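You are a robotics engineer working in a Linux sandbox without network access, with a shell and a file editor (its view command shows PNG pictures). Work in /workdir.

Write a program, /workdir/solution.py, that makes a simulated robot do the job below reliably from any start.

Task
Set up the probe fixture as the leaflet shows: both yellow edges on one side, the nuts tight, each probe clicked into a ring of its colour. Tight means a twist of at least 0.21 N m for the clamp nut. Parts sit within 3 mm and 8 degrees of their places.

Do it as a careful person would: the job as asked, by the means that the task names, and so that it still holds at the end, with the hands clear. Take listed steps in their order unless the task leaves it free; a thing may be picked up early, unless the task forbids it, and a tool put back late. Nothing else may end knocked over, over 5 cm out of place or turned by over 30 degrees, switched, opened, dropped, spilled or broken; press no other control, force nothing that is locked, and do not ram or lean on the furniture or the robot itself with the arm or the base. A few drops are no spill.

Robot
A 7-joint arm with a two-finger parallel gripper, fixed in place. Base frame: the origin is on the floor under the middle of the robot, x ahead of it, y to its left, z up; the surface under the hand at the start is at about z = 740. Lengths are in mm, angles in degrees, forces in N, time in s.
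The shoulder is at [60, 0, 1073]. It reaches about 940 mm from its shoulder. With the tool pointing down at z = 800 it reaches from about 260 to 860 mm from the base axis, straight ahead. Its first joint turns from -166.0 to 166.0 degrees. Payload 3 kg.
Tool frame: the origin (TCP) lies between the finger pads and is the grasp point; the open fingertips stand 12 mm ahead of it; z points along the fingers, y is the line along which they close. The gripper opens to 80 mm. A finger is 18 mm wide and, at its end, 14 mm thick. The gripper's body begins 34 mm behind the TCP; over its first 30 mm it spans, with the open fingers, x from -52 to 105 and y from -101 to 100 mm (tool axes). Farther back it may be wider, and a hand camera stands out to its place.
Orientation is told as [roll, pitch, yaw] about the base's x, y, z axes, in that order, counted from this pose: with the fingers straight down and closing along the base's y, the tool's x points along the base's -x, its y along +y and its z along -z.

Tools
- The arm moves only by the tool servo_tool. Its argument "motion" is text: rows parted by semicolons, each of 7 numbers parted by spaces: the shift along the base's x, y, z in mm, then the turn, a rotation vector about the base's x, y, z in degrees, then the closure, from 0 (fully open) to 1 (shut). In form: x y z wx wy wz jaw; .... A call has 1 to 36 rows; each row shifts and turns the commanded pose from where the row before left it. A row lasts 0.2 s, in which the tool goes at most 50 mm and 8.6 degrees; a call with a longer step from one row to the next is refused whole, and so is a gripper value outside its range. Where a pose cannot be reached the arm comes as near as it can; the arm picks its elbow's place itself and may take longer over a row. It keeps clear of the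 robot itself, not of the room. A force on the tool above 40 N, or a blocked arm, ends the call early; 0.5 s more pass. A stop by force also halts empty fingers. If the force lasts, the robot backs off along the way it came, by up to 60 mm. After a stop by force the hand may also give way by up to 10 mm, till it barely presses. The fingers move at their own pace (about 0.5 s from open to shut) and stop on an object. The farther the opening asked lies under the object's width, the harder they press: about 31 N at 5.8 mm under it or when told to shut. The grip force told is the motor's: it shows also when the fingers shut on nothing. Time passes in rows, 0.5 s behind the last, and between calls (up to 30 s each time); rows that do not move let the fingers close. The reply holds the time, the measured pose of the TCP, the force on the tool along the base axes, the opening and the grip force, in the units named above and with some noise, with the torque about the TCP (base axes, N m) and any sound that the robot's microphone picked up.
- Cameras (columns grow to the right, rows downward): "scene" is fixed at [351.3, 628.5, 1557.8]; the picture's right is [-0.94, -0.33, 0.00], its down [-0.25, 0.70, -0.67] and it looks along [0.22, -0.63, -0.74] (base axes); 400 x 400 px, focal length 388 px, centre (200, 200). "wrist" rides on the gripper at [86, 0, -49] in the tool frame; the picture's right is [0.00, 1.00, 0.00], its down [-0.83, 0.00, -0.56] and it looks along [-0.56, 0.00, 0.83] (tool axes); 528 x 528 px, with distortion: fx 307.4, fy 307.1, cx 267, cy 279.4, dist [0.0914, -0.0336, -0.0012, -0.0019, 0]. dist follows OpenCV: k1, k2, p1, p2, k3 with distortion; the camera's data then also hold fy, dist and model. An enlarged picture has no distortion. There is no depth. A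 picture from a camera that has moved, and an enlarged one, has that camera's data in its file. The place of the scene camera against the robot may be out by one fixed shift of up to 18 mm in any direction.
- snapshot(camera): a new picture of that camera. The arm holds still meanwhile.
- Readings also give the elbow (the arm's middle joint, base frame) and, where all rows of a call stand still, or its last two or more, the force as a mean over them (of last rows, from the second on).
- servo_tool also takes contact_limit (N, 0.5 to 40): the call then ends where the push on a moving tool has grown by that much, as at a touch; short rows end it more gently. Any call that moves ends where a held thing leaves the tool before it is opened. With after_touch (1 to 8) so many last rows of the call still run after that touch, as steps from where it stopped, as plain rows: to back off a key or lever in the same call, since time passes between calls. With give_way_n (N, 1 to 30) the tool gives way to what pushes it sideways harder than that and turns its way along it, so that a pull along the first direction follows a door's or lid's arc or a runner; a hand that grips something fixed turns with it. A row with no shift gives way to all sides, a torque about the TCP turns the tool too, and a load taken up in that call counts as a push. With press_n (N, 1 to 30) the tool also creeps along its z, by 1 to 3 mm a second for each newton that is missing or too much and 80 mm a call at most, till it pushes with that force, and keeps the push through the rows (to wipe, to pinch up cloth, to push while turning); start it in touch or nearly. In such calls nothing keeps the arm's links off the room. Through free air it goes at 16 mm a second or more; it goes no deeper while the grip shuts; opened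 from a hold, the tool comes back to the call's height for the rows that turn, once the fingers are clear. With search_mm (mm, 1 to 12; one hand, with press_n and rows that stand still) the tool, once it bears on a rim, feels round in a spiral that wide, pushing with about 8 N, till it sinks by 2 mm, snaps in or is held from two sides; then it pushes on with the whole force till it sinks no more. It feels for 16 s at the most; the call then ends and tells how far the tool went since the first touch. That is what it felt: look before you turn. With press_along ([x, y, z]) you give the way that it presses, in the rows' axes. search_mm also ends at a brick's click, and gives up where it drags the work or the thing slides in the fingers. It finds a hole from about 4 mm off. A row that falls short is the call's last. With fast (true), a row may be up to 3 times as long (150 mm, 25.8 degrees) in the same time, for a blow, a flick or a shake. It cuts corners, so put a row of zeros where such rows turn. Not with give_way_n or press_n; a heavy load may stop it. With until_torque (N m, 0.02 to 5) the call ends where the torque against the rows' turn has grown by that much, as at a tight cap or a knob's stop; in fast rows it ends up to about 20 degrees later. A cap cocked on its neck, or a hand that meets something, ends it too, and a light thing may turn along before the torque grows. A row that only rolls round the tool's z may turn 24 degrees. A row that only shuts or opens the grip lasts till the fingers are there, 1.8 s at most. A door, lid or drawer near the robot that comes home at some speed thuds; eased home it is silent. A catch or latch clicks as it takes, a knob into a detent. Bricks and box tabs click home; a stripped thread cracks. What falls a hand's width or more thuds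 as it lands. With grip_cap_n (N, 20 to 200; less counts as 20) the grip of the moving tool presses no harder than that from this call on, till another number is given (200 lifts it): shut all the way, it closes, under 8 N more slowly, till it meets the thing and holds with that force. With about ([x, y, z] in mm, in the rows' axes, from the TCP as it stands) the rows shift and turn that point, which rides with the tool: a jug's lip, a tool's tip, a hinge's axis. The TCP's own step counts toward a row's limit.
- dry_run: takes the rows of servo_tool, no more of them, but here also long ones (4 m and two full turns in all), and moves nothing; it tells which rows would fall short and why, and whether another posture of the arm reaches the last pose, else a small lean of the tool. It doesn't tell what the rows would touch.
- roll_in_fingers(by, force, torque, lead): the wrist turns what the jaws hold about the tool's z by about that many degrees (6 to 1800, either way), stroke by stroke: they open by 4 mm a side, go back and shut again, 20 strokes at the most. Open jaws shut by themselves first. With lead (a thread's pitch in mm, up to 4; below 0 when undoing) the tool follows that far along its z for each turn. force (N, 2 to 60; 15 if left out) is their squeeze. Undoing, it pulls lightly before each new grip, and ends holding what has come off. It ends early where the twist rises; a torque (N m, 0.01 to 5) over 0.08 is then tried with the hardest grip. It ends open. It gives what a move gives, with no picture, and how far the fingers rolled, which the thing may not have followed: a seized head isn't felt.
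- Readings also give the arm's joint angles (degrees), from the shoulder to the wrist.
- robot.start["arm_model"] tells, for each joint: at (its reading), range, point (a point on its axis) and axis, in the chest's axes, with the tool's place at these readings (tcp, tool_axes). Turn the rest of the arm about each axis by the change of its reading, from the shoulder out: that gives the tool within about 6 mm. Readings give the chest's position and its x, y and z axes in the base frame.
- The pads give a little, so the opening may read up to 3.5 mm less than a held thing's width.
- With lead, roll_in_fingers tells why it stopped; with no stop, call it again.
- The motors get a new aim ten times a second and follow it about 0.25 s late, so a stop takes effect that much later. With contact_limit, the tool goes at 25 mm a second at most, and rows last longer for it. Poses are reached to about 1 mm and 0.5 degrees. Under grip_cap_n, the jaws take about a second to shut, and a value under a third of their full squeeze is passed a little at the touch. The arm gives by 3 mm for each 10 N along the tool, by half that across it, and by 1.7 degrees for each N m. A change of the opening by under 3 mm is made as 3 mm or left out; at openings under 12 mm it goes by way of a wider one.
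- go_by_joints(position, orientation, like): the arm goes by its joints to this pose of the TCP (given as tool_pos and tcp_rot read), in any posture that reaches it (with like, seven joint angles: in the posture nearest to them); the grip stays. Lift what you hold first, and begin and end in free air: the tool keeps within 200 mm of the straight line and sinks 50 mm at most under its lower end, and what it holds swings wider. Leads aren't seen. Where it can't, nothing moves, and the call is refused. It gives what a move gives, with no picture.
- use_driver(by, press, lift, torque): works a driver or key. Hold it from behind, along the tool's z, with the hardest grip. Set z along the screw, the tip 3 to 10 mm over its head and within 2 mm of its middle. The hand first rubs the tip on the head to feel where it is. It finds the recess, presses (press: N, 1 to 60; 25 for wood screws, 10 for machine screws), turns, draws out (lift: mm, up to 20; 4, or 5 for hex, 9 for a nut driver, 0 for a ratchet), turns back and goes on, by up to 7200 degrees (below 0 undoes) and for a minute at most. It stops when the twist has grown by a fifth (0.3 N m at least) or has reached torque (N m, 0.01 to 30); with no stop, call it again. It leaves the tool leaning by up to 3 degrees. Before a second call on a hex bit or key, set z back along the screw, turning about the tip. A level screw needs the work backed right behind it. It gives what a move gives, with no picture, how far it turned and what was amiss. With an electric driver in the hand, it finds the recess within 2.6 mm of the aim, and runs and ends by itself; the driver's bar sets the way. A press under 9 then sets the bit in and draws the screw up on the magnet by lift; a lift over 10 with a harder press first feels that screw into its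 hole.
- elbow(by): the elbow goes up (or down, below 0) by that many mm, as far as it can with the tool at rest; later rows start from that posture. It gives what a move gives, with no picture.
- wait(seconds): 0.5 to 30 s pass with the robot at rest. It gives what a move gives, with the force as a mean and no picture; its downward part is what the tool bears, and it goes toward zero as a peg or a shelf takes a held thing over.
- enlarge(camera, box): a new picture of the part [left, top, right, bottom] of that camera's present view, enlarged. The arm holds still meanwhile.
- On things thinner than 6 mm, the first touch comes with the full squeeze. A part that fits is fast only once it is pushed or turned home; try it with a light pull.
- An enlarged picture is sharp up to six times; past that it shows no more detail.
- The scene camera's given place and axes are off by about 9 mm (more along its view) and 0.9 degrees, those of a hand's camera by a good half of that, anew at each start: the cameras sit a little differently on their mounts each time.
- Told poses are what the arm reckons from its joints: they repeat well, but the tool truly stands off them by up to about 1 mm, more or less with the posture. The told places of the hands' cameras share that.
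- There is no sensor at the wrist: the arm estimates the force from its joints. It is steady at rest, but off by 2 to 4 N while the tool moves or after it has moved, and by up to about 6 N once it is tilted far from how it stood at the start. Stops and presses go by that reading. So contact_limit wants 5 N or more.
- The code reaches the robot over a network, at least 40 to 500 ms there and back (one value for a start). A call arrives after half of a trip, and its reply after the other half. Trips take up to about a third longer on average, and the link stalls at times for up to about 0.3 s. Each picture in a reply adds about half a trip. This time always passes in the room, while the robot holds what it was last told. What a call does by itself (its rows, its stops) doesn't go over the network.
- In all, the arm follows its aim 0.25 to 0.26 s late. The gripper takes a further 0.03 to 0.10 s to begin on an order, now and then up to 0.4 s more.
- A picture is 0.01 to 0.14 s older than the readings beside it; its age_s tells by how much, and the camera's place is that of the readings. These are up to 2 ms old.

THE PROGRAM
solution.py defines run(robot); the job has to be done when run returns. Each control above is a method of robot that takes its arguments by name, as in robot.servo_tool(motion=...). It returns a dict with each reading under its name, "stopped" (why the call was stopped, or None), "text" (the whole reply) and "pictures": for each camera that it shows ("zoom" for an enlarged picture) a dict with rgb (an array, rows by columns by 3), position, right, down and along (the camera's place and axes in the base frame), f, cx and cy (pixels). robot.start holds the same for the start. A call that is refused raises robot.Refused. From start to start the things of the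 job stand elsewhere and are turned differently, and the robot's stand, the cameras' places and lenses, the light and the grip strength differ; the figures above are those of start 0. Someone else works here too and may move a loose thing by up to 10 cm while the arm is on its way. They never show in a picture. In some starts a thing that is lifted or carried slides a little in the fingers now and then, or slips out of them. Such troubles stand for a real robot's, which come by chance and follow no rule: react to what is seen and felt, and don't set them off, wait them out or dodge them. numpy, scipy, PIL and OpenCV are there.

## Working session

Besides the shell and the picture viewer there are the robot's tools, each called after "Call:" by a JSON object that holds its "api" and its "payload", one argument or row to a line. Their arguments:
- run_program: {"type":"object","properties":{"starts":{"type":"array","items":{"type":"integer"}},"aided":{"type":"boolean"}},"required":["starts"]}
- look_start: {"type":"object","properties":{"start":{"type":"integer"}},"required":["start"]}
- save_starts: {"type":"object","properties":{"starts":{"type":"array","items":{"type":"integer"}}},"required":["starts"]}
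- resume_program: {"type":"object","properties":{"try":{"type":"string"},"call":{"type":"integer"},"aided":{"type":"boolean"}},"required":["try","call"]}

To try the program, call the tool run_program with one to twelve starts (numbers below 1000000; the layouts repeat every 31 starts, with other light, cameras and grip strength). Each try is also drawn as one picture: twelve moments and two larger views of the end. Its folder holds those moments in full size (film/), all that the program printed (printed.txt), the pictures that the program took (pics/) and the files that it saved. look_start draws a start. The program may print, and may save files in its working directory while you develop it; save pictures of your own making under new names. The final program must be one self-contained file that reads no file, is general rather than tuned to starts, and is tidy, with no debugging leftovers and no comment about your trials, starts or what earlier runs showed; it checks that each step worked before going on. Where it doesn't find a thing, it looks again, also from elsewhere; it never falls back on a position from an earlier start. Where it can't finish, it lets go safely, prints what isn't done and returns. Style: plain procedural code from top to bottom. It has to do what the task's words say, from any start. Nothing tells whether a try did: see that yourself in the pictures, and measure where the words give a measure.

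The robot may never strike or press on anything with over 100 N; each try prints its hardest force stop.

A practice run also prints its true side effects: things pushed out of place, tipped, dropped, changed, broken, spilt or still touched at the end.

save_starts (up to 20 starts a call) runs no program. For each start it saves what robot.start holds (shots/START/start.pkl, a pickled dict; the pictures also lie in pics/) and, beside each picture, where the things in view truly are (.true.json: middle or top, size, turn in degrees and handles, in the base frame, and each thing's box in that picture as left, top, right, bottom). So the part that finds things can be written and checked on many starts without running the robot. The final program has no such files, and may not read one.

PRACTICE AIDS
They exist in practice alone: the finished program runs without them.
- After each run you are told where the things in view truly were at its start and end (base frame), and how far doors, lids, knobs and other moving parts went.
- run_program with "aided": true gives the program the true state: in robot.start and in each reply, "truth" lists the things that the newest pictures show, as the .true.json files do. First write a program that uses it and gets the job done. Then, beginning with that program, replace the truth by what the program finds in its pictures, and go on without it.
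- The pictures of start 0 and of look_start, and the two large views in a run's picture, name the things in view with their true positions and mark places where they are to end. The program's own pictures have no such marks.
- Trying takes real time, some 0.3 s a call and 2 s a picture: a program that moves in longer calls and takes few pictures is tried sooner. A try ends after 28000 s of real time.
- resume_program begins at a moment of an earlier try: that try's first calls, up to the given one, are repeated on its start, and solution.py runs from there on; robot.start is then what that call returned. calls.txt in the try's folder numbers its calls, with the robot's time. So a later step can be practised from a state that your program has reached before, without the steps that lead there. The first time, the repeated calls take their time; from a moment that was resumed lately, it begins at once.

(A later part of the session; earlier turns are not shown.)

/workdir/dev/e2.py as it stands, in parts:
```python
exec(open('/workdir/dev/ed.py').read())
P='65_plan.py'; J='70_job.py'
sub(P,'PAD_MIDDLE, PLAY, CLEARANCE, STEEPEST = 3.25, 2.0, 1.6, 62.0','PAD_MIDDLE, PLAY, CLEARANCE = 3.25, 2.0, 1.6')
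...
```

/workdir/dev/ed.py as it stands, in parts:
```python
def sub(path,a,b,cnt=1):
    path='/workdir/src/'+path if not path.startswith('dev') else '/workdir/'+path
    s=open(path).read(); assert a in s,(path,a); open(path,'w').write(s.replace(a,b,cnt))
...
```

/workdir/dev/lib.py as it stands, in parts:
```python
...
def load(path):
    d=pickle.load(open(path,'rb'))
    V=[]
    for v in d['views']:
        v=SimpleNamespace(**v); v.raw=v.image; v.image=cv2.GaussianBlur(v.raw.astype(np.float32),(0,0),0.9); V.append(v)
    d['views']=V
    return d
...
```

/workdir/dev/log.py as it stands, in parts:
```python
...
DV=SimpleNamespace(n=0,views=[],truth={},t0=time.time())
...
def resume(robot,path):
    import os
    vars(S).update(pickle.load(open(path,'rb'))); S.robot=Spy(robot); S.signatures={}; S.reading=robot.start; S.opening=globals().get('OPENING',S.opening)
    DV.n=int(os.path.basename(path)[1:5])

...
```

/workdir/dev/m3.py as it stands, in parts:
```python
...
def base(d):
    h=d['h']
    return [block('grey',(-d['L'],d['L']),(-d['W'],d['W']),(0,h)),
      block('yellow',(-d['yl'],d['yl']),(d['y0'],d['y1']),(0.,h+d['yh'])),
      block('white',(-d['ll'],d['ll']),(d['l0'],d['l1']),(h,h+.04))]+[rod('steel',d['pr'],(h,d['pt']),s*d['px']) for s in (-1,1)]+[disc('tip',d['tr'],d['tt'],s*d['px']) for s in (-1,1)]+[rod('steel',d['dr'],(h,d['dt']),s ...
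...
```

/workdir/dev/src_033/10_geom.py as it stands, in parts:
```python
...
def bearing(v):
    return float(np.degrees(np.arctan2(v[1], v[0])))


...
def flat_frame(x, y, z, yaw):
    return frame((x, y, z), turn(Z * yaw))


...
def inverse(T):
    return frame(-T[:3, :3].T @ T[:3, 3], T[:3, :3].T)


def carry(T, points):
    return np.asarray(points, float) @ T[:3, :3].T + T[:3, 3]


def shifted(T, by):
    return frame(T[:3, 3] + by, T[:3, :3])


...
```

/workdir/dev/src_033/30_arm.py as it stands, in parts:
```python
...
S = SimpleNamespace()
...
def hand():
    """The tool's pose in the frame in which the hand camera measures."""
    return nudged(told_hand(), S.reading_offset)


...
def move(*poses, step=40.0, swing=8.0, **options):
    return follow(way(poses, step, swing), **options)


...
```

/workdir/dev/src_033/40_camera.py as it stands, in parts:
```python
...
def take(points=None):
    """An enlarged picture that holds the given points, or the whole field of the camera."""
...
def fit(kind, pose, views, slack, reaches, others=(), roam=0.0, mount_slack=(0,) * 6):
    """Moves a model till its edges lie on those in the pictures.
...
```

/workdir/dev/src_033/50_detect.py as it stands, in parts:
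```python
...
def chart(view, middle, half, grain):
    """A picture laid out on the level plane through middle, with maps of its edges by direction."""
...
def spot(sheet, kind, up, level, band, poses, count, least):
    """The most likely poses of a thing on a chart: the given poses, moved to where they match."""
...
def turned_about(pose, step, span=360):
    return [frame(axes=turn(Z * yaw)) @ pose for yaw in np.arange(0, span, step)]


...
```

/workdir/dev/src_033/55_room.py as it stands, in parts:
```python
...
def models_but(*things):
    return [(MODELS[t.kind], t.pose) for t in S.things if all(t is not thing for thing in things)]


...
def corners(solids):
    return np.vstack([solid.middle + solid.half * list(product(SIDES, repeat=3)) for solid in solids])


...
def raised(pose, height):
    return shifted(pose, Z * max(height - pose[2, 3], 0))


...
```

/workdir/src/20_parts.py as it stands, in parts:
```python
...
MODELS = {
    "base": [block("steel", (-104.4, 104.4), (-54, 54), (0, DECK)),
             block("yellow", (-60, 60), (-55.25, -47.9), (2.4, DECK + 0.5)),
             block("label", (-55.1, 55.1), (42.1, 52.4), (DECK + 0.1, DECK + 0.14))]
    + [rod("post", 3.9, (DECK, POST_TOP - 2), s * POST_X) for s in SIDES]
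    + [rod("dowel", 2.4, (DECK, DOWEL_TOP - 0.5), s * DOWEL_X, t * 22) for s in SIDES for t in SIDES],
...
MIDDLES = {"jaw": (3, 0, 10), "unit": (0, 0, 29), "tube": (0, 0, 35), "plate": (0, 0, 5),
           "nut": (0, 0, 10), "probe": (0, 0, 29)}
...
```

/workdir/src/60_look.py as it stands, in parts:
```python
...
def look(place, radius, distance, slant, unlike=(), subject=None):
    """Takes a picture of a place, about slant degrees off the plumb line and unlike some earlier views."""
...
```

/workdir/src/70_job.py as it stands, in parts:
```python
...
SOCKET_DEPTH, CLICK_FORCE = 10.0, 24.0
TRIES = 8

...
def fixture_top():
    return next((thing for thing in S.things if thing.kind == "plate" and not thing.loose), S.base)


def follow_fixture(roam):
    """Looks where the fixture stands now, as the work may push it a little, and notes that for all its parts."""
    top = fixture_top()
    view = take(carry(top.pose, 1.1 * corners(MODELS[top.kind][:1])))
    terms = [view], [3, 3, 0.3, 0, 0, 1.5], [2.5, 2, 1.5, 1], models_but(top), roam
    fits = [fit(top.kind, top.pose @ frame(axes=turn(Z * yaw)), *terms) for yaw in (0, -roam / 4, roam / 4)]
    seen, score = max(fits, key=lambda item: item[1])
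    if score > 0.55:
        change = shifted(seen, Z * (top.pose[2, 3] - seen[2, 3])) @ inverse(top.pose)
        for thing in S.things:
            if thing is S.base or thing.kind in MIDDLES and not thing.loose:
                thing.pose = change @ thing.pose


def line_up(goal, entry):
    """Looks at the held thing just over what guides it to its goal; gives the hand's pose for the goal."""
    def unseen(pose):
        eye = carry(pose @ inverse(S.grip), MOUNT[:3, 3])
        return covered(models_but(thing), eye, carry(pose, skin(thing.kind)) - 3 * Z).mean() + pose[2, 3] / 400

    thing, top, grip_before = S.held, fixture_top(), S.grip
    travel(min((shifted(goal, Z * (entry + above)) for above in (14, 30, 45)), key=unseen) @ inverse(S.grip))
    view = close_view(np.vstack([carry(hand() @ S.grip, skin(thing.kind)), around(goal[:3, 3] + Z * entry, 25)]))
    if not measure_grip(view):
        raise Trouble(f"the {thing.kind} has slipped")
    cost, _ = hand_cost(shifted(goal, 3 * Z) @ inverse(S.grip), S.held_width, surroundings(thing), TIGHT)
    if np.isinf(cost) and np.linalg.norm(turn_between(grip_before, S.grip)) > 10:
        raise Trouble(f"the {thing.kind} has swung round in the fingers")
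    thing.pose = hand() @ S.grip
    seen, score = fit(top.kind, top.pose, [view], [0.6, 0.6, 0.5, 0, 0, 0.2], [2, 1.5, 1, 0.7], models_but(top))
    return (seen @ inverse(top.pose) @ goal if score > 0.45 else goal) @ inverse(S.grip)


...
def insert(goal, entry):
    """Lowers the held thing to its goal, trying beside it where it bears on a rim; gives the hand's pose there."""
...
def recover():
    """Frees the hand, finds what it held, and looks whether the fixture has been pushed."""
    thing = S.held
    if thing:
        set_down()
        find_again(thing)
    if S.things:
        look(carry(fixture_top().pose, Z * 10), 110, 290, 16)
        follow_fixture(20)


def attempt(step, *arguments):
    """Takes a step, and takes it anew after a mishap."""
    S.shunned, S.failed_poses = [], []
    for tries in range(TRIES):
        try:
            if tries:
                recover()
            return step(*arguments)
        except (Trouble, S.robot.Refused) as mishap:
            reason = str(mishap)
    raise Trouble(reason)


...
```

```bash
cd /workdir && cat src/60_look.py
```

```text
# ---------------------------------------------------------------- finding the things

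# kind, which of its directions is up, level and depth of the edges seen from above, step and span of yaw, grain
RESTS = [("plate", Z, 10, 1, 3, 360, 3.0), ("unit", Z, 57, 2, 6, 180, 2.0), ("jaw", Z, 20, 1, 8, 360, 2.0),
         ("nut", Z, 17, 1, 360, 360, 1.3), ("nut", X, 0, 14, 15, 360, 1.3),
         ("nut", unit((0.8, 0, 0.6)), 10, 14, 20, 360, 1.3), ("probe", X, 0, 6, 10, 360, 1.3),
         ("tube", Z, 70, 1, 360, 360, 1.3), ("tube", X, 0, 9, 8, 180, 2.0)]
RARE_RESTS = [("jaw", X, 17, 8, 8, 180, 2.0), ("jaw", -X, 10, 1, 8, 180, 2.0), ("jaw", Y, 37, 1, 10, 360, 1.3),
              ("unit", -Z, 0, 1, 6, 180, 2.0), ("unit", X, 43, 1, 6, 360, 2.0), ("unit", Y, 27, 1, 6, 360, 2.0),
              ("nut", -Z, -3, 4, 360, 360, 1.3), ("probe", -Z, -10, 10, 360, 360, 1.3)]
NEEDED = {("jaw", None): 2, ("unit", None): 1, ("tube", None): 2, ("plate", None): 1, ("nut", None): 2,
          **Counter(("probe", colour) for colour, _, _ in RINGS)}
SURE, URGENT = 0.6, 2.0
TILES = [(315, 40), (-315, 40), (120, -130), (-120, -130), (430, -140), (-430, -140), (0, 90),
         (480, 190), (-480, 190), (200, 170), (-200, 170), (0, -260)]


def resting(kind, up, height):
    """The pose of a thing that lies at a height with one of its directions up."""
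    return frame(Z * (height - np.min(skin(kind) @ up)), axis_frame(np.zeros(3), up)[:3, :3].T)


def look(place, radius, distance, slant, unlike=(), subject=None):
    """Takes a picture of a place, about slant degrees off the plumb line and unlike some earlier views."""
    scene, blockers, choices = surroundings(S.held), models_but(subject, S.held), []
    wide = radius > 0.4 * distance
    for aside, steep, off_fingers in product(range(-90, 210, 30), range(8, 57, 8), (22,) if wide else (12, 24)):
        pose = viewpoint(place, distance, outward(place) + aside, steep, off_fingers)
        eye = carry(pose, MOUNT[:3, 3])
        cost = abs(steep - slant) / 12 + np.linalg.norm(turn_between(hand(), pose)) / 150
        cost += sum(max(42 - angle(eye - place, view.told[:3, 3] - place), 0) / 5 for view in unlike)
        choices.append((cost + posture(pose)[0], pose, eye))
    best = (np.inf, None)
    for cost, pose, eye in sorted(choices, key=lambda choice: choice[0]):
        if cost >= best[0]:
            break
        if lowest(pose) > S.table + 85 and room(pose, scene, 25) >= 25:
            if subject:
                cost += 4 * obscured(subject.kind, subject.pose, eye, blockers)
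            best = min(best, (cost, pose), key=lambda choice: choice[0])
    if best[1] is None:
        raise Trouble("the camera cannot get a view of the place")
    travel(best[1])
    return take(around(place, radius) * [1, 1, 0] + Z * place[2] if wide else around(place, radius))


def guess_mounts(view):
    """The likeliest seats of the camera on the hand, from where it sees the open fingers' pads."""
    found, guesses = [], []
    for depth in np.arange(-18, 27, 1.5):
        S.mount_error = frame(Z * depth)
        _, score = fit("pads", hand_in(view), [view], [0] * 6, [1.5, 1.2, 1, 0.7], roam=12,
                       mount_slack=[6, 6, 3, 0, 0, 0.5])
        found.append((score, S.mount_error))
    for _, mount_error in sorted(found, key=lambda item: -item[0]):
        if all(np.linalg.norm((mount_error - guess)[:3, 3]) > 1.5 for guess in guesses):
            guesses.append(mount_error)
    return guesses[:3]


def find_base():
    for heading in likely_headings():
        place = S.shoulder * [1, 1, 0] + turn(Z * heading) @ X * 590 + Z * (S.table + DECK)
        travel(viewpoint(place, 480, heading, 22, 20))
        view = take()
        S.mount_error, S.table_colour = guess_mounts(view)[0], plain_colour(view.image)
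        poses = turned_about(frame(Z * S.table), 4)
        for _, pose in spot(chart(view, place, 360, 3.0), "base", Z, DECK, 1, poses, 3, 0.15):
            pose, score = fit("base", pose, [view], [8, 8, 1.5, 0, 0, 3], [5, 3, 2, 2])
            if score > 0.5 and colour_match("base", pose, [view])[0] > 0.25:
                return add_thing("base", pose, loose=False), view
    raise Trouble("the base is not to be seen")


def allow_for_told_mount(views):
    """Takes out of the told camera poses how far they stand ahead of the camera's usual place on the hand."""
    ways = np.vstack([np.column_stack([np.eye(3), view.told[:3, 2]]) for view in views])
    offsets = np.concatenate([(hand_in(view) - view.told_hand)[:3, 3] for view in views])
    ahead = np.linalg.lstsq(ways, offsets, rcond=None)[0][3]
    S.told_ahead += ahead
    for view in views:
        view.told = view.told @ frame(-Z * ahead)


def fit_base_and_camera(pose, mount_error, overview, views):
    """Fits the base's pose and the camera's seat on the hand together, from a guess of each."""
    S.mount_error, slack, turning = mount_error, [8, 8, 2, 0, 0, 2], [0, 0, 0, 0.5, 0.5, 0.5]
    for roam, reaches in ((12, [3, 2]), (4, [2, 1.5]), (0, [2, 1.2, 1]), (0, [2, 1.2, 1])):
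        pose, score = fit("base", pose, views, slack, reaches, roam=roam, mount_slack=turning)
        _, pads = fit("pads", hand_in(overview), [overview], [0] * 6, [1.2, 0.8, 0.7],
                      roam=roam / 4, mount_slack=[4, 4, 4, 0, 0, 0])
    return score * min(pads / 0.8, 1), pose, S.mount_error


def calibrate(base, overview):
    """Learns how the camera sits on the hand, from the base seen from all sides and from the finger pads."""
    place, heading = carry(base.pose, (0, 0, 35)), outward(base.pose[:3, 3])
    outline = carry(base.pose, [*product((-120, 120), (-70, 70), (0, DECK)), (-100, 0, 120), (100, 0, 120)])
    views = []
    for aside, slant, distance in ((0, 12, 310), (-80, 32, 300), (0, 50, 270), (80, 32, 300)):
        travel(viewpoint(place, distance, heading + aside, slant, np.clip(slant, 16, 30) - 2))
        views.append(take(outline))
    allow_for_told_mount([overview] + views)
    fits = [fit_base_and_camera(base.pose, guess, overview, views) for guess in guess_mounts(overview)]
    score, base.pose, S.mount_error = max(fits, key=lambda item: item[0])
    if score < 0.65:
        raise Trouble("the camera could not be calibrated")
    S.table = base.pose[2, 3]
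    return views


def find_leaflet(views):
    found = [judged("leaflet", S.base.pose @ frame((x, 213, 5), turn(X * 60)), views,
                    [10, 10, 2, 2, 2, 3], [10, 7, 5, 3, 2]) for x in range(-130, 131, 13)]
    add_thing("leaflet", max(found, key=lambda item: item[0])[1], loose=False)


def find_board(view, place):
    poses = turned_about(frame(Z * S.table, turn(Z * -30) @ S.base.pose[:3, :3]), 3, 61)
    found = [(*fit(kind, pose, [view], [6, 6, 0, 0, 0, 2], [4, 3, 2, 1.5], roam=8), kind)
             for _, pose in spot(chart(view, place, 230, 4.0), "board", Z, BOARD_TOP, 1, poses, 2, 0.15)
             for kind in ("nest board", "probe board")]
    pose, score, kind = max(found, key=lambda item: item[1], default=(None, 0, None))
    if score > 0.4 and all(thing.kind != kind for thing in S.things):
        add_thing(kind, pose, loose=False)


def judged(kind, pose, views, slack, reaches, others=(), roam=0.0):
    """Fits a thing, and gives its merit by edges and colours, its pose and its colour."""
    pose, score = fit(kind, pose, views, slack, reaches, others, roam)
    match, colour = colour_match(kind, pose, views, others)
    return score * np.sqrt(match), pose, colour


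def all_mounted(kind):
    needed = sum(count for (each, _), count in NEEDED.items() if each == kind)
    return sum(thing.kind == kind and not thing.loose for thing in S.things) >= needed


def recheck(things, view):
    """Forgets the things that a picture does not bear out; gives those back as finds that may still be there."""
    finds = []
    for thing in things:
        others = models_but(thing)
        merit, pose, colour = judged(thing.kind, thing.pose, [view], [2, 2, 3, 4, 4, 4], [3, 2, 1.2], others)
        unseen = obscured(thing.kind, thing.pose, camera(view)[:3, 3], others) > 0.25
        moved = np.linalg.norm(carry(pose, MIDDLES[thing.kind]) - middle_of(thing))
        if thing.merit < SURE or not unseen and (merit < 0.4 or colour != thing.colour or moved > 4):
            forget(thing)
            if unseen or merit > 0.27:
                finds.append((min(thing.merit, SURE - 0.02), thing.pose, thing.colour, thing.kind))
    return finds


def survey(place, radius=225, wanted=None):
    """Takes stock anew of the loose things on a level round a place, and searches harder for a wanted kind."""
    level, place = place[2], place + Z * 10
    view = look(place, radius, 1.4 * radius + 120, 16)
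    eye, S.table_colour = camera(view)[:3, 3], plain_colour(view.image)
    S.lights.append((place, S.table_colour))
    if sum("board" in thing.kind for thing in S.things) < 2:
        find_board(view, place)

    def in_view(point):
        return (np.abs(point - place)[:2].max() < radius and in_picture(view, project(view, point), 25)
                and unobstructed(view, point[None], [])[0])

    found = recheck([thing for thing in S.things if thing.loose and in_view(middle_of(thing))], view)
    fixed = [(MODELS[thing.kind], thing.pose) for thing in S.things if not thing.loose]
    sheets = {grain: chart(view, place, radius + 25, grain) for *_, grain in RESTS}
    rests = [rest for rest in RESTS if not all_mounted(rest[0])] + [rest for rest in RARE_RESTS if rest[0] == wanted]
    for kind, up, top, band, step, span, grain in rests:
        poses = turned_about(resting(kind, up, level + 4), step, span)
        guesses = [grounded(kind, pose, eye) for _, pose in spot(sheets[grain], kind, up, top, band, poses, 40, 0.22)]
        guesses = [pose for pose in guesses if in_view(carry(pose, MIDDLES[kind]))
                   and not explained(kind, pose, 1.0, eye)][:20 if kind in ROUND else 6]
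        if kind == "jaw":
            guesses += [turned_round(kind, pose) for pose in guesses]
        if kind == "probe":
            guesses += [board.pose @ frame((x, y, 28 - PIN_LENGTH)) for board in S.things for x, y in SOCKETS
                        if board.kind == "probe board" and in_view(carry(board.pose, (x, y, 38)))]
        for guess in guesses:
            merit, pose, colour = judged(kind, guess, [view], [3, 3, 3, 6, 6, 6], [2.5, 2, 1.5, 1.2], fixed)
            found.append((merit * (0.65 if merit > 0.3 and sunken(kind, pose) else 1), pose, colour, kind))
        admit([find for find in found if find[0] > 0.72], eye)
    admit([find for find in found if find[0] > (0.33 if find[3] == wanted else 0.42)], eye)


def grounded(kind, pose, eye):
    """A pose slid along the line of sight till the thing rests on what is under it."""
    middle = carry(pose, MIDDLES[kind])
    drop = carry(pose, skin(kind))[:, 2].min() - floor_under(middle[None])[0]
    return shifted(pose, on_level(eye, middle, middle[2] - drop) - middle)


def turned_round(kind, pose):
    middle = frame(carry(pose, MIDDLES[kind]))
    return middle @ flat_frame(0, 0, 0, 180) @ inverse(middle) @ pose


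def obscured(kind, pose, eye, others):
    """The share of a thing's upper half that other things hide from an eye."""
    points = carry(pose, thinned(skin(kind), 60))
    return covered(others, eye, points[points[:, 2] >= np.median(points[:, 2])]).mean()


def admit(finds, eye):
    """Adds finds to the known things, and drops doubtful ones of a kind that is complete."""
    for merit, pose, colour, kind in sorted(finds, key=lambda find: -find[0]):
        dud = any(k == kind and np.linalg.norm(place - carry(pose, MIDDLES[kind])) < 12 for k, place in S.duds)
        if not (dud and merit < 0.75) and not explained(kind, pose, merit, eye):
            add_thing(kind, pose, colour, merit=merit)
    sure = Counter((thing.kind, thing.colour) for thing in S.things if thing.merit > SURE)
    S.things = [t for t in S.things if t.merit > SURE or sure[t.kind, t.colour] < NEEDED.get((t.kind, t.colour), 0)]


def explained(kind, pose, merit, eye):
    """Whether what was taken for a thing is rather a part of one that is known."""
    middle = carry(pose, MIDDLES[kind])
    beneath = on_level(eye, middle, max(middle[2] - 12, floor_under(middle[None])[0] + 2))
    points = carry(pose, thinned(skin(kind), 100))
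    for thing in S.things:
        back = inverse(thing.pose)
        if thing.kind == kind and np.linalg.norm(middle_of(thing) - middle) < 11:
            return True
        if thing.kind in MIDDLES and np.linalg.norm(middle_of(thing) - middle) < 150:
            solids = bodies(MODELS[thing.kind])
            if any(np.mean(distance_to(solid, carry(back, points)) < -2) > 0.1 for solid in solids):
                return True
        for label in [solid for solid in MODELS[thing.kind] if solid.colour == "label"]:
            under = carry(back, on_level(eye, middle, carry(thing.pose, label.middle)[2]))
            if kind in ("tube", "jaw") and merit < 0.72 and distance_to(label, under) < 6:
                return True
    return (obscured(kind, pose, eye, models_but()) > 0.45
            or merit < 0.7 and covered(models_but(), eye, beneath[None])[0])


def stock(kind, colour, least=0.0, but=()):
    things = [t for t in S.things if t.loose and (t.kind, t.colour) == (kind, colour) and t.merit > least
              and all(t is not other for other in but)]
    return sorted(things, key=lambda thing: -thing.merit)


def take_stock():
    for x, y in TILES[:7]:
        survey(carry(S.base.pose, (x, y, 0)))
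        if all(len(stock(*key, SURE)) >= count for key, count in NEEDED.items()):
            break


def other_lies(kind, pose):
    """Poses that a thing might have in place of the one it was taken to have, each with how far it may roam."""
    middle = carry(pose, MIDDLES[kind])
    if kind == "nut":
        turns = [turn(Z * yaw) @ turn(Y * tilt) for tilt in (0, 28, 55, 90, 125, 180)
                 for yaw in range(0, 360 if tilt % 180 else 1, 30)]
    else:
        turns = [turn(20 * axis) @ pose[:3, :3] for axis in (X, -X, Y, -Y, Z / 2, -Z / 2, Z, -Z, 9 * Z)]
    lies = [(frame(middle - axes @ MIDDLES[kind], axes), 8) for axes in turns]
    if kind in ("tube", "probe") and abs(pose[2, 2]) < 0.6:
        level = axis_frame(np.zeros(3), pose[:3, 2] * [1, 1, 0])
        level = on_table(kind, level, np.array([*middle[:2], floor_under(middle[None])[0]]))
        lies += [(level, 8)] + [(shifted(level, aside * level[:3, 1]), 0) for aside in range(-8, 9, 4)]
    return lies


def twins(kind, pose):
    """The other poses in which the bulk of a thing fills the same room."""
    turns = {"jaw": [Y * 90, Y * 180, Y * 270], "plate": [Z * 180]}.get(kind, [])
    bulk = frame(MODELS[kind][0].middle)
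    return [pose @ bulk @ frame(axes=turn(by)) @ inverse(bulk) for by in turns]


def measure(thing, views, thorough):
    """The best fit of a known thing in some pictures: its merit, pose and colour."""
    def tried(starts, reaches):
        return sorted((judged(kind, pose, views, [4, 4, 4, 8, 8, 8], reaches, models_but(thing), roam)
                       for pose, roam in starts), key=lambda item: -item[0])

    def best():
        return max(fits, key=lambda item: item[0])

    kind, closely = thing.kind, [2.5, 2, 1.5, 1, 0.7]
    fits = tried([(thing.pose, 0), (thing.pose, 8)], closely)
    for again in (False, True):
        if thorough and best()[0] < 0.75:
            rough = tried(other_lies(kind, best()[1] if again else thing.pose), closely[:3])
            fits += tried([(pose, 0) for _, pose, _ in rough[:4]], closely[1:])
    fits += tried([(pose, 0) for pose in twins(kind, best()[1])], closely)
    fits = [each for each in fits if not sunken(kind, each[1])] + [(0, None, None)]
    return best()


def examine(thing):
    """Measures a loose thing and its neighbours closely from two sides; tells if it is there."""
    place = middle_of(thing)
    size = np.linalg.norm(skin(thing.kind) - MIDDLES[thing.kind], axis=1).max()
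    radius = size + 35
    S.table_colour = min(S.lights, key=lambda light: np.linalg.norm(light[0] - place))[1]
    views = [look(place, radius, 130 + 1.7 * radius, 32, subject=thing)]
    views.append(look(place, radius, 130 + 1.7 * radius, 16, unlike=views, subject=thing))
    for each in [thing] + [t for t in S.things if t.loose and t is not thing]:
        if each is thing or all(in_picture(view, project(view, middle_of(each)), 70) for view in views):
            best = measure(each, views, each is thing)
            if best[0] > (0.46 if each is thing else 0.5):
                each.merit, each.pose, each.colour = best
            elif each is thing or each.merit < SURE:
                S.duds.append((each.kind, middle_of(each)))
                forget(each)
                if each is thing:
                    return False
    for board in [t for t in S.things if "board" in t.kind and np.linalg.norm(t.pose[:3, 3] - place) < 190]:
        pose, score = fit(board.kind, board.pose, views, [2, 2, 0, 0, 0, 0.4], [3, 2, 1.2], models_but(board))
        board.pose = pose if score > 0.5 else board.pose
    return True


def search_plan(near):
    """Where to survey for a thing, nearest places first, and how widely."""
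    tiles = sorted(carry(S.base.pose, [(x, y, 0) for x, y in TILES]), key=lambda tile: np.linalg.norm(tile - near))
    tops = [carry(t.pose, (0, 0, PLATE_TOP - PLATE_FOOT)) for t in S.things if t.kind == "plate" and not t.loose]
    return ([(near * [1, 1, 0] + Z * S.table, 160)] + [(top, 130) for top in tops]
            + [(tile, radius) for radius in (225, 160) for tile in tiles])


def locate(kind, colour, near=None, but=()):
    """Finds a loose thing of a kind: where it was last seen, round that place, or anywhere."""
    kit = carry(S.base.pose, (*TILES[kind not in ("nut", "probe")], 0))
    places = search_plan(kit if near is None else near)
    suspects = [thing for thing in S.things if thing.loose and thing.kind == kind and thing.colour != colour]
    suspects.sort(key=lambda thing: np.linalg.norm(middle_of(thing) - places[0][0]))
    for _ in range(80):
        known = stock(kind, colour, but=[*but, *S.shunned])
        if known:
            thing, place = known[0], middle_of(known[0])
            trusted = thing.merit > SURE
            if examine(thing) and thing.colour == colour:
                return thing
            if trusted:
                survey(*search_plan(place)[0], kind)
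        elif suspects and len(places) < 2 * len(TILES):
            suspect = suspects.pop(0)
            if any(suspect is thing for thing in S.things):
                examine(suspect)
        elif places:
            survey(*places.pop(0), kind)
        else:
            break
    S.duds, S.shunned = [], []
    raise Trouble(f"no {colour + ' ' if colour else ''}{kind} is to be seen")
```

```bash
cd /workdir && cat src/10_geom.py src/50_detect.py; cat dev/build.py
```

```text
# ---------------------------------------------------------------- geometry

X, Y, Z = np.eye(3)
DOWN = np.diag([-1.0, 1.0, -1.0])


def unit(v):
    v = np.asarray(v, float)
    return v / (np.linalg.norm(v, axis=-1, keepdims=True) + 1e-12)


def turn(vector):
    """Rotation matrix of a rotation vector in degrees."""
    return cv2.Rodrigues(np.radians(np.asarray(vector, float)))[0]


def turn_between(a, b):
    """Rotation vector, in degrees, that takes the axes a to the axes b."""
    return Rotation.from_matrix(b[:3, :3] @ a[:3, :3].T).as_rotvec(degrees=True)


def angle(a, b):
    return float(np.degrees(np.arccos(np.clip(unit(a) @ unit(b), -1, 1))))


def bearing(v):
    return float(np.degrees(np.arctan2(v[1], v[0])))


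def frame(place=(0, 0, 0), axes=np.eye(3)):
    T = np.eye(4)
    T[:3, :3], T[:3, 3] = axes, place
    return T


def flat_frame(x, y, z, yaw):
    return frame((x, y, z), turn(Z * yaw))


def axis_frame(place, axis):
    """A frame whose z is the given axis and whose y is level."""
    axis = unit(axis)
    side = unit(np.cross(Z, axis)) if abs(axis[2]) < 0.9999 else unit(np.cross(axis, X))
    return frame(place, np.column_stack([np.cross(side, axis), side, axis]))


def inverse(T):
    return frame(-T[:3, :3].T @ T[:3, 3], T[:3, :3].T)


def carry(T, points):
    return np.asarray(points, float) @ T[:3, :3].T + T[:3, 3]


def shifted(T, by):
    return frame(T[:3, 3] + by, T[:3, :3])


def nudged(T, step):
    """T shifted by step[:3] and turned about its own origin by step[3:]."""
    return frame(T[:3, 3] + step[:3], turn(step[3:]) @ T[:3, :3])


# ---------------------------------------------------------------- solids

Solid = namedtuple("Solid", "round colour middle half")


def block(colour, xs, ys, zs):
    span = np.sort(np.array([xs, ys, zs], float))
    return Solid(False, colour, span.mean(1), (span[:, 1] - span[:, 0]) / 2)


def rod(colour, radius, zs, x=0.0, y=0.0):
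    return Solid(True, colour, np.array([x, y, np.mean(zs)]),
                 np.array([radius, radius, abs(zs[1] - zs[0]) / 2]))


def disc(colour, radius, z, x=0.0, y=0.0):
    """A round mark, or the mouth of a hole, on a face at height z."""
    return rod(colour, radius, (z - 0.02, z + 0.02), x, y)


def distance_to(solid, points):
    """Signed distance of points from a solid."""
    q = points - solid.middle
    if solid.round:
        q = np.stack([np.hypot(q[..., 0], q[..., 1]), q[..., 2]], -1)
    q = np.abs(q) - solid.half[-q.shape[-1]:]
    return np.linalg.norm(np.maximum(q, 0), axis=-1) + np.minimum(q.max(-1), 0)


def entry(solid, eye, points, grow=0.0):
    """Where the rays from eye (0) through points (1) enter a solid; inf if they miss it."""
    o, d, half = eye - solid.middle, points - eye, solid.half + grow
    d = np.where(np.abs(d) < 1e-9, 1e-9, d)
    a, b = (-half - o) / d, (half - o) / d
    near, far = np.minimum(a, b), np.maximum(a, b)
    if solid.round:
        dd = d[:, 0] ** 2 + d[:, 1] ** 2
        mid = -(d[:, :2] @ o[:2]) / dd
        reach = mid ** 2 - (o[:2] @ o[:2] - half[0] ** 2) / dd
        root = np.where(reach > 0, np.sqrt(np.abs(reach)), -1.0)
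        near[:, 0], far[:, 0] = mid - root, mid + root
    near, far = near.max(1), far.min(1)
    return np.where((near < far) & (far > 0), near, np.inf)


def hidden(solids, eye, points, grow):
    covered = np.zeros(len(points), bool)
    for solid in solids:
        if solid.half.min() > 0.3:
            covered |= entry(solid, eye, points, grow) < 1
    return covered


def spread(half, step):
    count = max(1, int(round(2 * half / step)))
    return ((np.arange(count) + 0.5) / count * 2 - 1) * half


def solid_edges(solid, eye, step):
    """Points on a solid's edges and on its outline as seen from eye, and their directions."""
    points, ways = [], []
    half = solid.half
    ends = [(-h, h) if h > 0.3 else (0.0,) for h in half]
    if solid.round:
        a = spread(np.pi, min(step / half[0], 0.5))
        radial = np.column_stack([np.cos(a), np.sin(a), 0 * a])
        for z in ends[2]:
            points.append(radial * half[0] + Z * z)
            ways.append(np.cross(Z, radial))
        to_eye = eye - solid.middle
        away = np.hypot(to_eye[0], to_eye[1])
        if half[2] > 0.3 and away > 1.5 * half[0]:
            for side in (-1, 1):
                a = np.arctan2(to_eye[1], to_eye[0]) + side * np.arccos(half[0] / away)
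                along = spread(half[2], step)[:, None] * Z
                points.append(along + half[0] * np.array([np.cos(a), np.sin(a), 0]))
                ways.append(np.tile(Z, (len(along), 1)))
    else:
        axes = np.eye(3)
        for i in np.flatnonzero(half > 0.3):
            j, k = (i + 1) % 3, (i + 2) % 3
            along = spread(half[i], step)[:, None] * axes[i]
            for a, b in product(ends[j], ends[k]):
                points.append(along + a * axes[j] + b * axes[k])
                ways.append(np.tile(axes[i], (len(along), 1)))
    return np.vstack(points) + solid.middle, np.vstack(ways)


def visible_edges(solids, eye, step):
    """The edges of a model that an eye sees, in the model's own frame."""
    points, ways = [], []
    for solid in solids:
        if solid.colour:
            p, w = solid_edges(solid, eye, step)
            keep = np.ones(len(p), bool)
            for other in solids:
                if other is not solid and other.colour == solid.colour:
                    keep &= distance_to(other, p) > 0.1
            points.append(p[keep])
            ways.append(w[keep])
    points, ways = np.vstack(points), np.vstack(ways)
    seen = ~hidden(solids, eye, points, -0.15) & (np.abs(np.sum(unit(points - eye) * ways, 1)) < 0.95)
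    return points[seen], ways[seen]

# ---------------------------------------------------------------- spotting things in a picture
# Colours are told against the table's own: (warmth, greenness, log brightness) and their spreads.

COLOURS = {
    "yellow": ((1.3, 0.3, -0.25), (0.5, 0.25, 0.6)),
    "steel": ((-0.1, 0.0, -0.3), (0.15, 0.1, 0.7)),
    "board": ((-0.84, -0.1, -0.75), (0.25, 0.07, 0.6)),
    "white": ((0.0, -0.005, 0.17), (0.14, 0.08, 0.4)),
    "tan": ((0.32, 0.06, -0.1), (0.14, 0.07, 0.5)),
    "brass": ((0.65, 0.11, -0.35), (0.33, 0.09, 0.7)),
    "hole": ((0.0, 0.0, -1.8), (1.2, 0.35, 1.2)),
    "metal": ((-0.2, -0.035, -0.52), (0.33, 0.09, 0.55)),
    "grey": ((-0.1, -0.02, -0.27), (0.22, 0.08, 0.5)),
    "black": ((-0.06, -0.03, -1.28), (0.25, 0.12, 0.55)),
    "brown": ((0.62, -0.12, -0.88), (0.28, 0.11, 0.6)),
    "blue": ((-1.08, -0.21, -0.6), (0.26, 0.08, 0.55)),
    "red": ((1.22, -0.58, -0.7), (0.45, 0.25, 0.6)),
}
PROBE_COLOURS = ("grey", "black", "brown", "blue", "red")


def tones(rgb):
    rgb = (rgb + 4) / (S.table_colour + 4)
    red, green, blue = np.moveaxis(rgb, -1, 0)
    light = rgb.mean(-1)
    return np.stack([(red - blue) / light, (green - (red + blue) / 2) / light, np.log(light)], -1).astype(np.float32)


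def likeness(tone, colour):
    middle, width = np.float32(COLOURS[colour])
    return 1 / (1 + np.sum(((tone - middle) / width) ** 2, -1) ** 2)


def plain_colour(image):
    """The colour of the table: of the brighter half of a picture, but for the blue boards."""
    pixels = image.reshape(-1, 3)[::7].astype(float)
    grey = pixels[pixels[:, 2] <= max(1.7, np.percentile(pixels[:, 2] / (pixels[:, 0] + 1), 5)) * (pixels[:, 0] + 1)]
    return np.median(grey[grey.sum(1) >= np.median(grey.sum(1))], axis=0)


def on_level(eye, points, height):
    """Where the rays from an eye through points meet a level plane."""
    return eye + (points - eye) * (height - eye[2]) / (points[..., 2:] - eye[2])


def chart(view, middle, half, grain):
    """A picture laid out on the level plane through middle, with maps of its edges by direction."""
    ticks = np.arange(-half, half + grain / 4, grain / 2)
    grid = middle + np.stack(np.broadcast_arrays(ticks[:, None], ticks[None], 0.0), -1)
    pixels = project(view, grid)
    image = cv2.GaussianBlur(sample(view.image, pixels), (0, 0), 0.6)
    inside = in_picture(view, pixels[::2, ::2])
    cues = {k: cv2.dilate(edges[::2, ::2] * inside, np.ones((3, 3), np.uint8))
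            for k, edges in enumerate(edge_maps(image))}
    tone = tones(image[::2, ::2])
    for colour in COLOURS:
        cues[colour] = (likeness(tone, colour) * inside).astype(np.float32)
    return SimpleNamespace(cues=cues, corner=grid[0, 0], grain=grain, middle=middle, eye=camera(view)[:3, 3])


def surface(solids, eye, points):
    """What the rays from an eye through points meet first: the places and their colours."""
    depth = np.array([entry(solid, eye, points) for solid in solids])
    hit = np.isfinite(depth.min(0))
    colours = np.array([solid.colour for solid in solids])[depth.argmin(0)]
    return eye + (points - eye)[hit] * depth.min(0)[hit, None], colours[hit]


def thinned(items, count):
    return items[np.linspace(0, len(items) - 1, min(count, len(items))).astype(int)]


def signature(kind, up, level, band):
    """The edges and colours that a thing shows from above, within a band about a level."""
    solids = MODELS[kind]
    eye = solids[0].middle + up * 1e5
    points, ways = visible_edges(solids, eye, 1.0)
    near = thinned(np.flatnonzero(np.abs(points @ up - level) <= band), 60)
    sides = axis_frame(np.zeros(3), up)[:3, :2]
    flat = points @ sides
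    probes = np.random.default_rng(0).uniform(flat.min(0), flat.max(0), (4000, 2)) @ sides.T
    places, colours = surface(solids, eye, probes)
    inner = np.min(np.linalg.norm((places @ sides)[:, None] - flat, axis=2), 1) > 1.0
    inner &= np.abs(places @ up - level) <= band
    patches = {c: places[inner & (colours == c)][:14] for c in COLOURS if np.any(inner & (colours == c))}
    return points[near], ways[near], patches


def sweep(sheet, sign, poses, centre):
    """For each place on a chart, how well a signature matches in the best of the given poses."""
    points, ways, patches = sign
    size = len(sheet.cues[0])
    pad = int(1.6 * np.linalg.norm(points - centre, axis=1).max() / sheet.grain) + 2
    cues = {key: np.pad(sheet.cues[key], pad) for key in [*range(12), *patches]}
    best, which = np.zeros((size, size), np.float32), np.zeros((size, size), int)

    def total(keys, cells):
        summed = np.zeros((size, size), np.float32)
        for key, (i, j) in zip(keys, np.clip(np.round(cells).astype(int) + pad, 0, 2 * pad)):
            summed += cues[key][i:i + size, j:j + size]
        return summed / len(cells)

    for index, pose in enumerate(poses):
        placed = shifted(pose, on_level(sheet.eye, sheet.middle, carry(pose, centre)[2]) - carry(pose, centre))

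        def cells(p):
            return (on_level(sheet.eye, carry(placed, p), sheet.middle[2]) - sheet.middle)[:, :2] / sheet.grain

        along = cells(points + ways) - cells(points)
        score = total(edge_bin(along), cells(points))
        for colour, places in patches.items():
            score *= (0.1 + 0.9 * total([colour] * len(places), cells(places))) ** (1 / len(patches))
        which[score > best] = index
        best = np.maximum(best, score)
    return best, which


def spot(sheet, kind, up, level, band, poses, count, least):
    """The most likely poses of a thing on a chart: the given poses, moved to where they match."""
    key = (kind, tuple(np.round(up, 2)))
    if key not in S.signatures:
        S.signatures[key] = signature(kind, up, level, band)
    centre = S.signatures[key][0].mean(0)
    best, which = sweep(sheet, S.signatures[key], poses, centre)
    peaks = np.argwhere((best >= cv2.dilate(best, np.ones((7, 7), np.uint8))) & (best > least))
    found = []
    for i, j in sorted(peaks, key=lambda cell: -best[tuple(cell)])[:count]:
        pose = poses[which[i, j]]
        here = carry(pose, centre)
        there = on_level(sheet.eye, sheet.corner + sheet.grain * np.array([i, j, 0]), here[2])
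        found.append((float(best[i, j]), shifted(pose, there - here)))
    return found


def body_colour(tone):
    """The colour of a probe's body, told by its darker part, where there is no sheen."""
    dull = np.median(tone[tone[:, 2] <= np.median(tone[:, 2])], axis=0)
    return min(PROBE_COLOURS, key=lambda colour: np.linalg.norm((dull - COLOURS[colour][0]) * [2, 4, 1]))


def colour_match(kind, pose, views, others=()):
    """How well a thing's faces show their colours, and the colour of a probe's body."""
    spots = np.random.default_rng(0).uniform(-0.6, 0.6, (40, 3))
    tone, colours = np.zeros((0, 3)), np.zeros(0, str)
    for view in views:
        eye = carry(inverse(pose), camera(view)[:3, 3])
        solids = [s for s in MODELS[kind] if s.half.min() > 0.3 or abs(unit(eye - s.middle)[s.half.argmin()]) > 0.25]
        places, names = surface(solids, eye, np.vstack([solid.middle + spots * solid.half for solid in solids]))
        pixels = project(view, carry(pose, places))
        seen = in_picture(view, pixels) & unobstructed(view, carry(pose, places), list(others))
        tone = np.vstack([tone, tones(sample(view.image, pixels[None])[0])[seen]])
        colours = np.append(colours, names[seen])
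    shares = [likeness(tone[colours == c], c).mean() for c in COLOURS if np.sum(colours == c) > 4]
    body = None
    if np.sum(colours == "body") > 4:
        body = body_colour(tone[colours == "body"])
        shares.append(likeness(tone[colours == "body"], body).mean())
    return (float(np.exp(np.mean(np.log(np.add(shares, 0.02))))) if shares else 0.0), body


def turned_about(pose, step, span=360):
    return [frame(axes=turn(Z * yaw)) @ pose for yaw in np.arange(0, span, step)]


def likely_headings():
    """Headings to look along for the fixture, first those where the scene camera sees the blue boards."""
    picture = S.robot.start["pictures"]["scene"]
    S.table_colour = plain_colour(picture["rgb"])
    rows_at, columns_at = np.nonzero(likeness(tones(picture["rgb"].astype(float)), "board") > 0.5)
    rays = (np.outer(columns_at - picture["cx"], picture["right"])
            + np.outer(rows_at - picture["cy"], picture["down"]) + picture["f"] * picture["along"])
    places = on_level(picture["position"], picture["position"] + rays, S.table)
    area = np.linalg.norm(places - picture["position"], axis=1) ** 3
    area *= np.abs(np.linalg.norm((places - S.shoulder)[:, :2], axis=1) - 680) < 260
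    first = float(np.clip(bearing(area @ (places - S.shoulder)), -90, 90))
    return [h for h in first + np.array([0, 35, -35, 70, -70, 105, -105]) if abs(h) < 125]
import sys,glob
mods=sorted(glob.glob('/workdir/src/*.py'))
s=''.join(open(m).read() for m in mods)
for extra in sys.argv[1:]: s+='\n\n'+open(extra).read()
open('/workdir/solution.py','w').write(s)
compile(s,'solution.py','exec')
print(len(s.splitlines()),'lines')
```

```bash
cd /workdir && cp -r src /tmp/src_049 && python - <<'EOF'
import sys; sys.path.insert(0,'dev')
from ed import *
s=open('src/70_job.py').read()
a=s.index('def follow_fixture'); b=s.index('def line_up')
s=s[:a]+'''def fit_fixture(view, guesses, roam):
    """Notes for all its parts where the fixture stands in a picture; tells if it shows there."""
    top = fixture_top()
    terms = [view], [3, 3, 0.3, 0, 0, 1.5], [2.5, 2, 1.5, 1], models_but(top), roam
    seen, score = max((fit(top.kind, guess, *terms) for guess in guesses), key=lambda item: item[1])
    if score > 0.55:
        change = shifted(seen, Z * (top.pose[2, 3] - seen[2, 3])) @ inverse(top.pose)
        for thing in S.things:
            if thing is S.base or thing.kind in MIDDLES and not thing.loose:
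                thing.pose = change @ thing.pose
    return score > 0.55


def follow_fixture(roam):
    """Looks where the fixture stands now, as the work may push it a little; tells if it is still about there."""
    top = fixture_top()
    return fit_fixture(take(carry(top.pose, 1.1 * corners(MODELS[top.kind][:1]))), [top.pose], roam)


def seek_fixture():
    """Looks for the fixture where it stood, and if it has been moved, all round that place."""
    top = fixture_top()
    level = 2 * MODELS[top.kind][0].middle[2]
    face = carry(top.pose, Z * level)
    look(face, 110, 290, 16)
    if not follow_fixture(20):
        view = look(face, 220, 430, 16)
        poses = turned_about(top.pose @ flat_frame(0, 0, 0, -45), 3, 91)
        found = spot(chart(view, face, 220, 3.0), top.kind, Z, level, 1, poses, 4, 0.1)
        if fit_fixture(view, [top.pose] + [pose for _, pose in found], 8):
            look(carry(top.pose, Z * level), 110, 290, 16)
            follow_fixture(5)


'''+s[b:]
open('src/70_job.py','w').write(s)
sub('70_job.py','''        look(carry(fixture_top().pose, Z * 10), 110, 290, 16)
        follow_fixture(20)
''','''        seek_fixture()
''')
sub('70_job.py','TRIES = 8','TRIES = 10')
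sub('70_job.py','''        except (Trouble, S.robot.Refused) as mishap:''','''        except (Trouble, S.robot.Refused, ValueError) as mishap:''')
EOF
awk 'length>120{print FILENAME": "FNR}' src/*.py; ls runs/049_start343/s0*.pkl; ls dev; grep -n "== done" runs/049_start343/log.txt
```

```text
runs/049_start343/s0033.pkl
runs/049_start343/s0061.pkl
runs/049_start343/s0087.pkl
runs/049_start343/s0118.pkl
runs/049_start343/s0146.pkl
runs/049_start343/s0174.pkl
runs/049_start343/s0203.pkl
runs/049_start343/s0242.pkl
runs/049_start343/s0284.pkl
runs/049_start343/s0315.pkl
runs/049_start343/s0368.pkl
runs/049_start343/s0420.pkl
runs/049_start343/s0471.pkl
runs/049_start343/s0522.pkl
runs/049_start343/s0573.pkl
runs/049_start343/s0607.pkl
runs/049_start343/s0661.pkl
D0.pkl
bench.py
build.py
cols.pkl
data1.py
data2.py
det.pkl
e1.py
e2.py
e3.py
e4.py
ed.py
exset.py
f.sh
lib.py
log.py
m1.py
m2.py
m3.py
m4.py
main1.py
main2.py
meas.py
mini.py
mont.py
probes.pkl
r1.py
r2.py
r3.py
r4.py
r5.py
r6.py
r7.py
refine.py
sim.py
src_021
src_023
src_024
src_026
src_029
src_033
t1.py
t10.py
t11.py
t12.py
t13.py
t14.py
t15.py
t16.py
t17.py
t18.py
t19.py
t2.py
t20.py
t21.py
t22.py
t23.py
t24.py
t25.py
t26.py
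t27.py
t28.py
t29.py
t3.py
t30.py
t31.py
t32.py
t33.py
t34.py
t35.py
t36.py
t37.py
t38.py
t39.py
t4.py
t40.py
t41.py
t42.py
t43.py
t44.py
t45.py
t46.py
t47.py
t48.py
t5.py
t50.py
t51.py
t52.py
t53.py
t54.py
t55.py
t56.py
t57.py
t58.py
t59.py
t6.py
t60.py
t7.py
t8.py
t9.py
torques.txt
tr.sh
9:[33] == done bearings
46:[61] == done jaw
85:[87] == done jaw
123:[118] == done unit
147:[146] == done tube
185:[174] == done tube
211:[203] == done plate
245:[242] == done nut
279:[284] == done nut
305:[315] == done grey
342:[368] == done black
398:[420] == done brown
455:[471] == done grey
490:[522] == done black
526:[573] == done brown
553:[607] == done blue
590:[661] == done red
```

```bash
cd /workdir && cat > dev/r8.py <<'EOF'
def run(robot):
    import glob
    t=robot.start['t']
    path=min(glob.glob('/workdir/runs/049_start343/s0*.pkl'),key=lambda p:abs(pickle.load(open(p,'rb'))['reading']['t']-t))
    resume(robot,path); print(path)
    true=[(t,t.pose.copy()) for t in S.things if t is S.base or t.kind in MIDDLES and not t.loose]
    b=S.base.pose.copy()
    move(raised(hand(),S.table+260))
    for dx,dy,w in ((0,0,0),(10,8,5),(-50,30,-15),(30,-95,25),(100,0,0)):
        ch=b@flat_frame(dx,dy,0,w)@inverse(b)
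        for t,p in true: t.pose=ch@p
        n=DV.n; seek_fixture()
        e=inverse(b)@S.base.pose
        print((dx,dy,w),'->',e[:3,3].round(1),round(bearing(e[:3,0]),2),'calls',DV.n-n)
EOF
python dev/build.py dev/log.py dev/r8.py
```

```text
2085 lines
```

Call:
{"api": "resume_program", "payload": {
  "try": "049_start343",
  "call": 118,
  "aided": true
}}

```text
start 343: the program ran to its end; ended at 285 s after 45 calls; force stops 0; side effects: none; picture: runs/050_start343/film.png
truly, at the start (base frame, mm): nest jaw middle [531.0, 438.0, 758.0], turned 120.0 degrees; spacer tube middle [810.0, 369.0, 775.0], turned -169.0 degrees; nest jaw middle [481.0, 350.0, 750.0], turned 135.0 degrees; spacer tube middle [694.0, 429.0, 783.0], turned -24.0 degrees; master unit middle [620.0, 344.0, 777.0], turned 171.0 degrees; probe plate middle [755.0, 385.0, 765.0], turned -90.0 degrees; clamp nut middle [762.0, -211.0, 756.0], turned 23.0 degrees; clamp nut middle [776.0, -333.0, 756.0], turned -178.0 degrees; brown probe middle [545.0, -209.0, 754.0], turned -23.0 degrees; black probe middle [580.0, -126.0, 754.0], turned -67.0 degrees; grey probe middle [660.0, -274.0, 754.0], turned -55.0 degrees; brown probe middle [594.0, -271.0, 754.0], turned 39.0 degrees; black probe middle [754.0, -277.0, 754.0], turned 64.0 degrees; grey probe middle [602.0, -226.0, 754.0], turned 77.0 degrees; red probe middle [553.0, -246.0, 754.0], turned -20.0 degrees; blue probe middle [544.0, -325.0, 754.0], turned -47.0 degrees
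truly, at the end (base frame, mm): nest jaw middle [620.0, 28.0, 764.0], turned -90.0 degrees; spacer tube middle [810.0, 369.0, 775.0], turned -169.0 degrees; nest jaw middle [620.0, 123.0, 764.0], turned 90.0 degrees; spacer tube middle [694.0, 429.0, 783.0], turned -24.0 degrees; master unit middle [621.0, 75.0, 783.0], turned -90.0 degrees; probe plate middle [755.0, 385.0, 765.0], turned -90.0 degrees; clamp nut middle [762.0, -211.0, 756.0], turned 23.0 degrees; clamp nut middle [776.0, -333.0, 756.0], turned -178.0 degrees; brown probe middle [545.0, -209.0, 754.0], turned -23.0 degrees; black probe middle [580.0, -126.0, 754.0], turned -67.0 degrees; grey probe middle [660.0, -274.0, 754.0], turned -55.0 degrees; brown probe middle [594.0, -271.0, 754.0], turned 39.0 degrees; black probe middle [754.0, -277.0, 754.0], turned 64.0 degrees; grey probe middle [602.0, -226.0, 754.0], turned 77.0 degrees; red probe middle [553.0, -246.0, 754.0], turned -20.0 degrees; blue probe middle [544.0, -325.0, 754.0], turned -47.0 degrees
/workdir/runs/049_start343/s0118.pkl
(0, 0, 0) -> [-0.3 -0.1  0. ] 0.0 calls 4
(10, 8, 5) -> [-0.2 -0.3  0. ] -0.01 calls 11
(-50, 30, -15) -> [-0.  -0.1  0. ] -0.0 calls 11
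(30, -95, 25) -> [ 30. -95.   0.] 25.0 calls 7
(100, 0, 0) -> [-0.3 -0.3  0. ] 0.02 calls 11
```

Call:
{"api": "resume_program", "payload": {
  "try": "049_start343",
  "call": 420,
  "aided": true
}}

```text
start 343: the program ran to its end; ended at 1269 s after 50 calls; force stops 0; side effects: none; picture: runs/051_start343/film.png
truly, at the start (base frame, mm): nest jaw middle [531.0, 438.0, 758.0], turned 120.0 degrees; spacer tube middle [810.0, 369.0, 775.0], turned -169.0 degrees; nest jaw middle [481.0, 350.0, 750.0], turned 135.0 degrees; spacer tube middle [694.0, 429.0, 783.0], turned -24.0 degrees; master unit middle [620.0, 344.0, 777.0], turned 171.0 degrees; probe plate middle [755.0, 385.0, 765.0], turned -90.0 degrees; clamp nut middle [762.0, -211.0, 756.0], turned 23.0 degrees; clamp nut middle [776.0, -333.0, 756.0], turned -178.0 degrees; brown probe middle [545.0, -209.0, 754.0], turned -23.0 degrees; black probe middle [580.0, -126.0, 754.0], turned -67.0 degrees; grey probe middle [660.0, -274.0, 754.0], turned -55.0 degrees; brown probe middle [594.0, -271.0, 754.0], turned 39.0 degrees; black probe middle [754.0, -277.0, 754.0], turned 64.0 degrees; grey probe middle [602.0, -226.0, 754.0], turned 77.0 degrees; red probe middle [553.0, -246.0, 754.0], turned -20.0 degrees; blue probe middle [544.0, -325.0, 754.0], turned -47.0 degrees
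truly, at the end (base frame, mm): nest jaw middle [619.0, 28.0, 764.0], turned -90.0 degrees; nest jaw middle [618.0, 123.0, 764.0], turned 90.0 degrees; spacer tube middle [618.0, 161.0, 789.0], turned 51.0 degrees; master unit middle [619.0, 75.0, 783.0], turned -90.0 degrees; probe plate middle [619.0, 75.0, 829.0], turned -90.0 degrees; clamp nut middle [619.0, -11.0, 842.0], turned 111.0 degrees; clamp nut middle [618.0, 161.0, 842.0], turned 155.0 degrees; brown probe middle [546.0, -209.0, 754.0], turned -23.0 degrees; black probe middle [580.0, -126.0, 754.0], turned -67.0 degrees; grey probe middle [667.0, -285.0, 754.0], turned -56.0 degrees; brown probe middle [601.0, 108.0, 837.0], turned -149.0 degrees; black probe middle [754.0, -277.0, 754.0], turned 64.0 degrees; grey probe middle [602.0, -226.0, 754.0], turned 77.0 degrees; red probe middle [553.0, -246.0, 754.0], turned -20.0 degrees; blue probe middle [544.0, -325.0, 754.0], turned -47.0 degrees; fixture base middle [618.0, 75.0, 794.0], turned -90.0 degrees
/workdir/runs/049_start343/s0420.pkl
(0, 0, 0) -> [ 0.  -0.1  0. ] 0.08 calls 5
(10, 8, 5) -> [0.3 0.2 0. ] 0.09 calls 11
(-50, 30, -15) -> [0.1 0.1 0. ] 0.09 calls 11
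(30, -95, 25) -> [0.5 0.3 0. ] 0.08 calls 11
(100, 0, 0) -> [0.1 0.1 0. ] 0.09 calls 11
```

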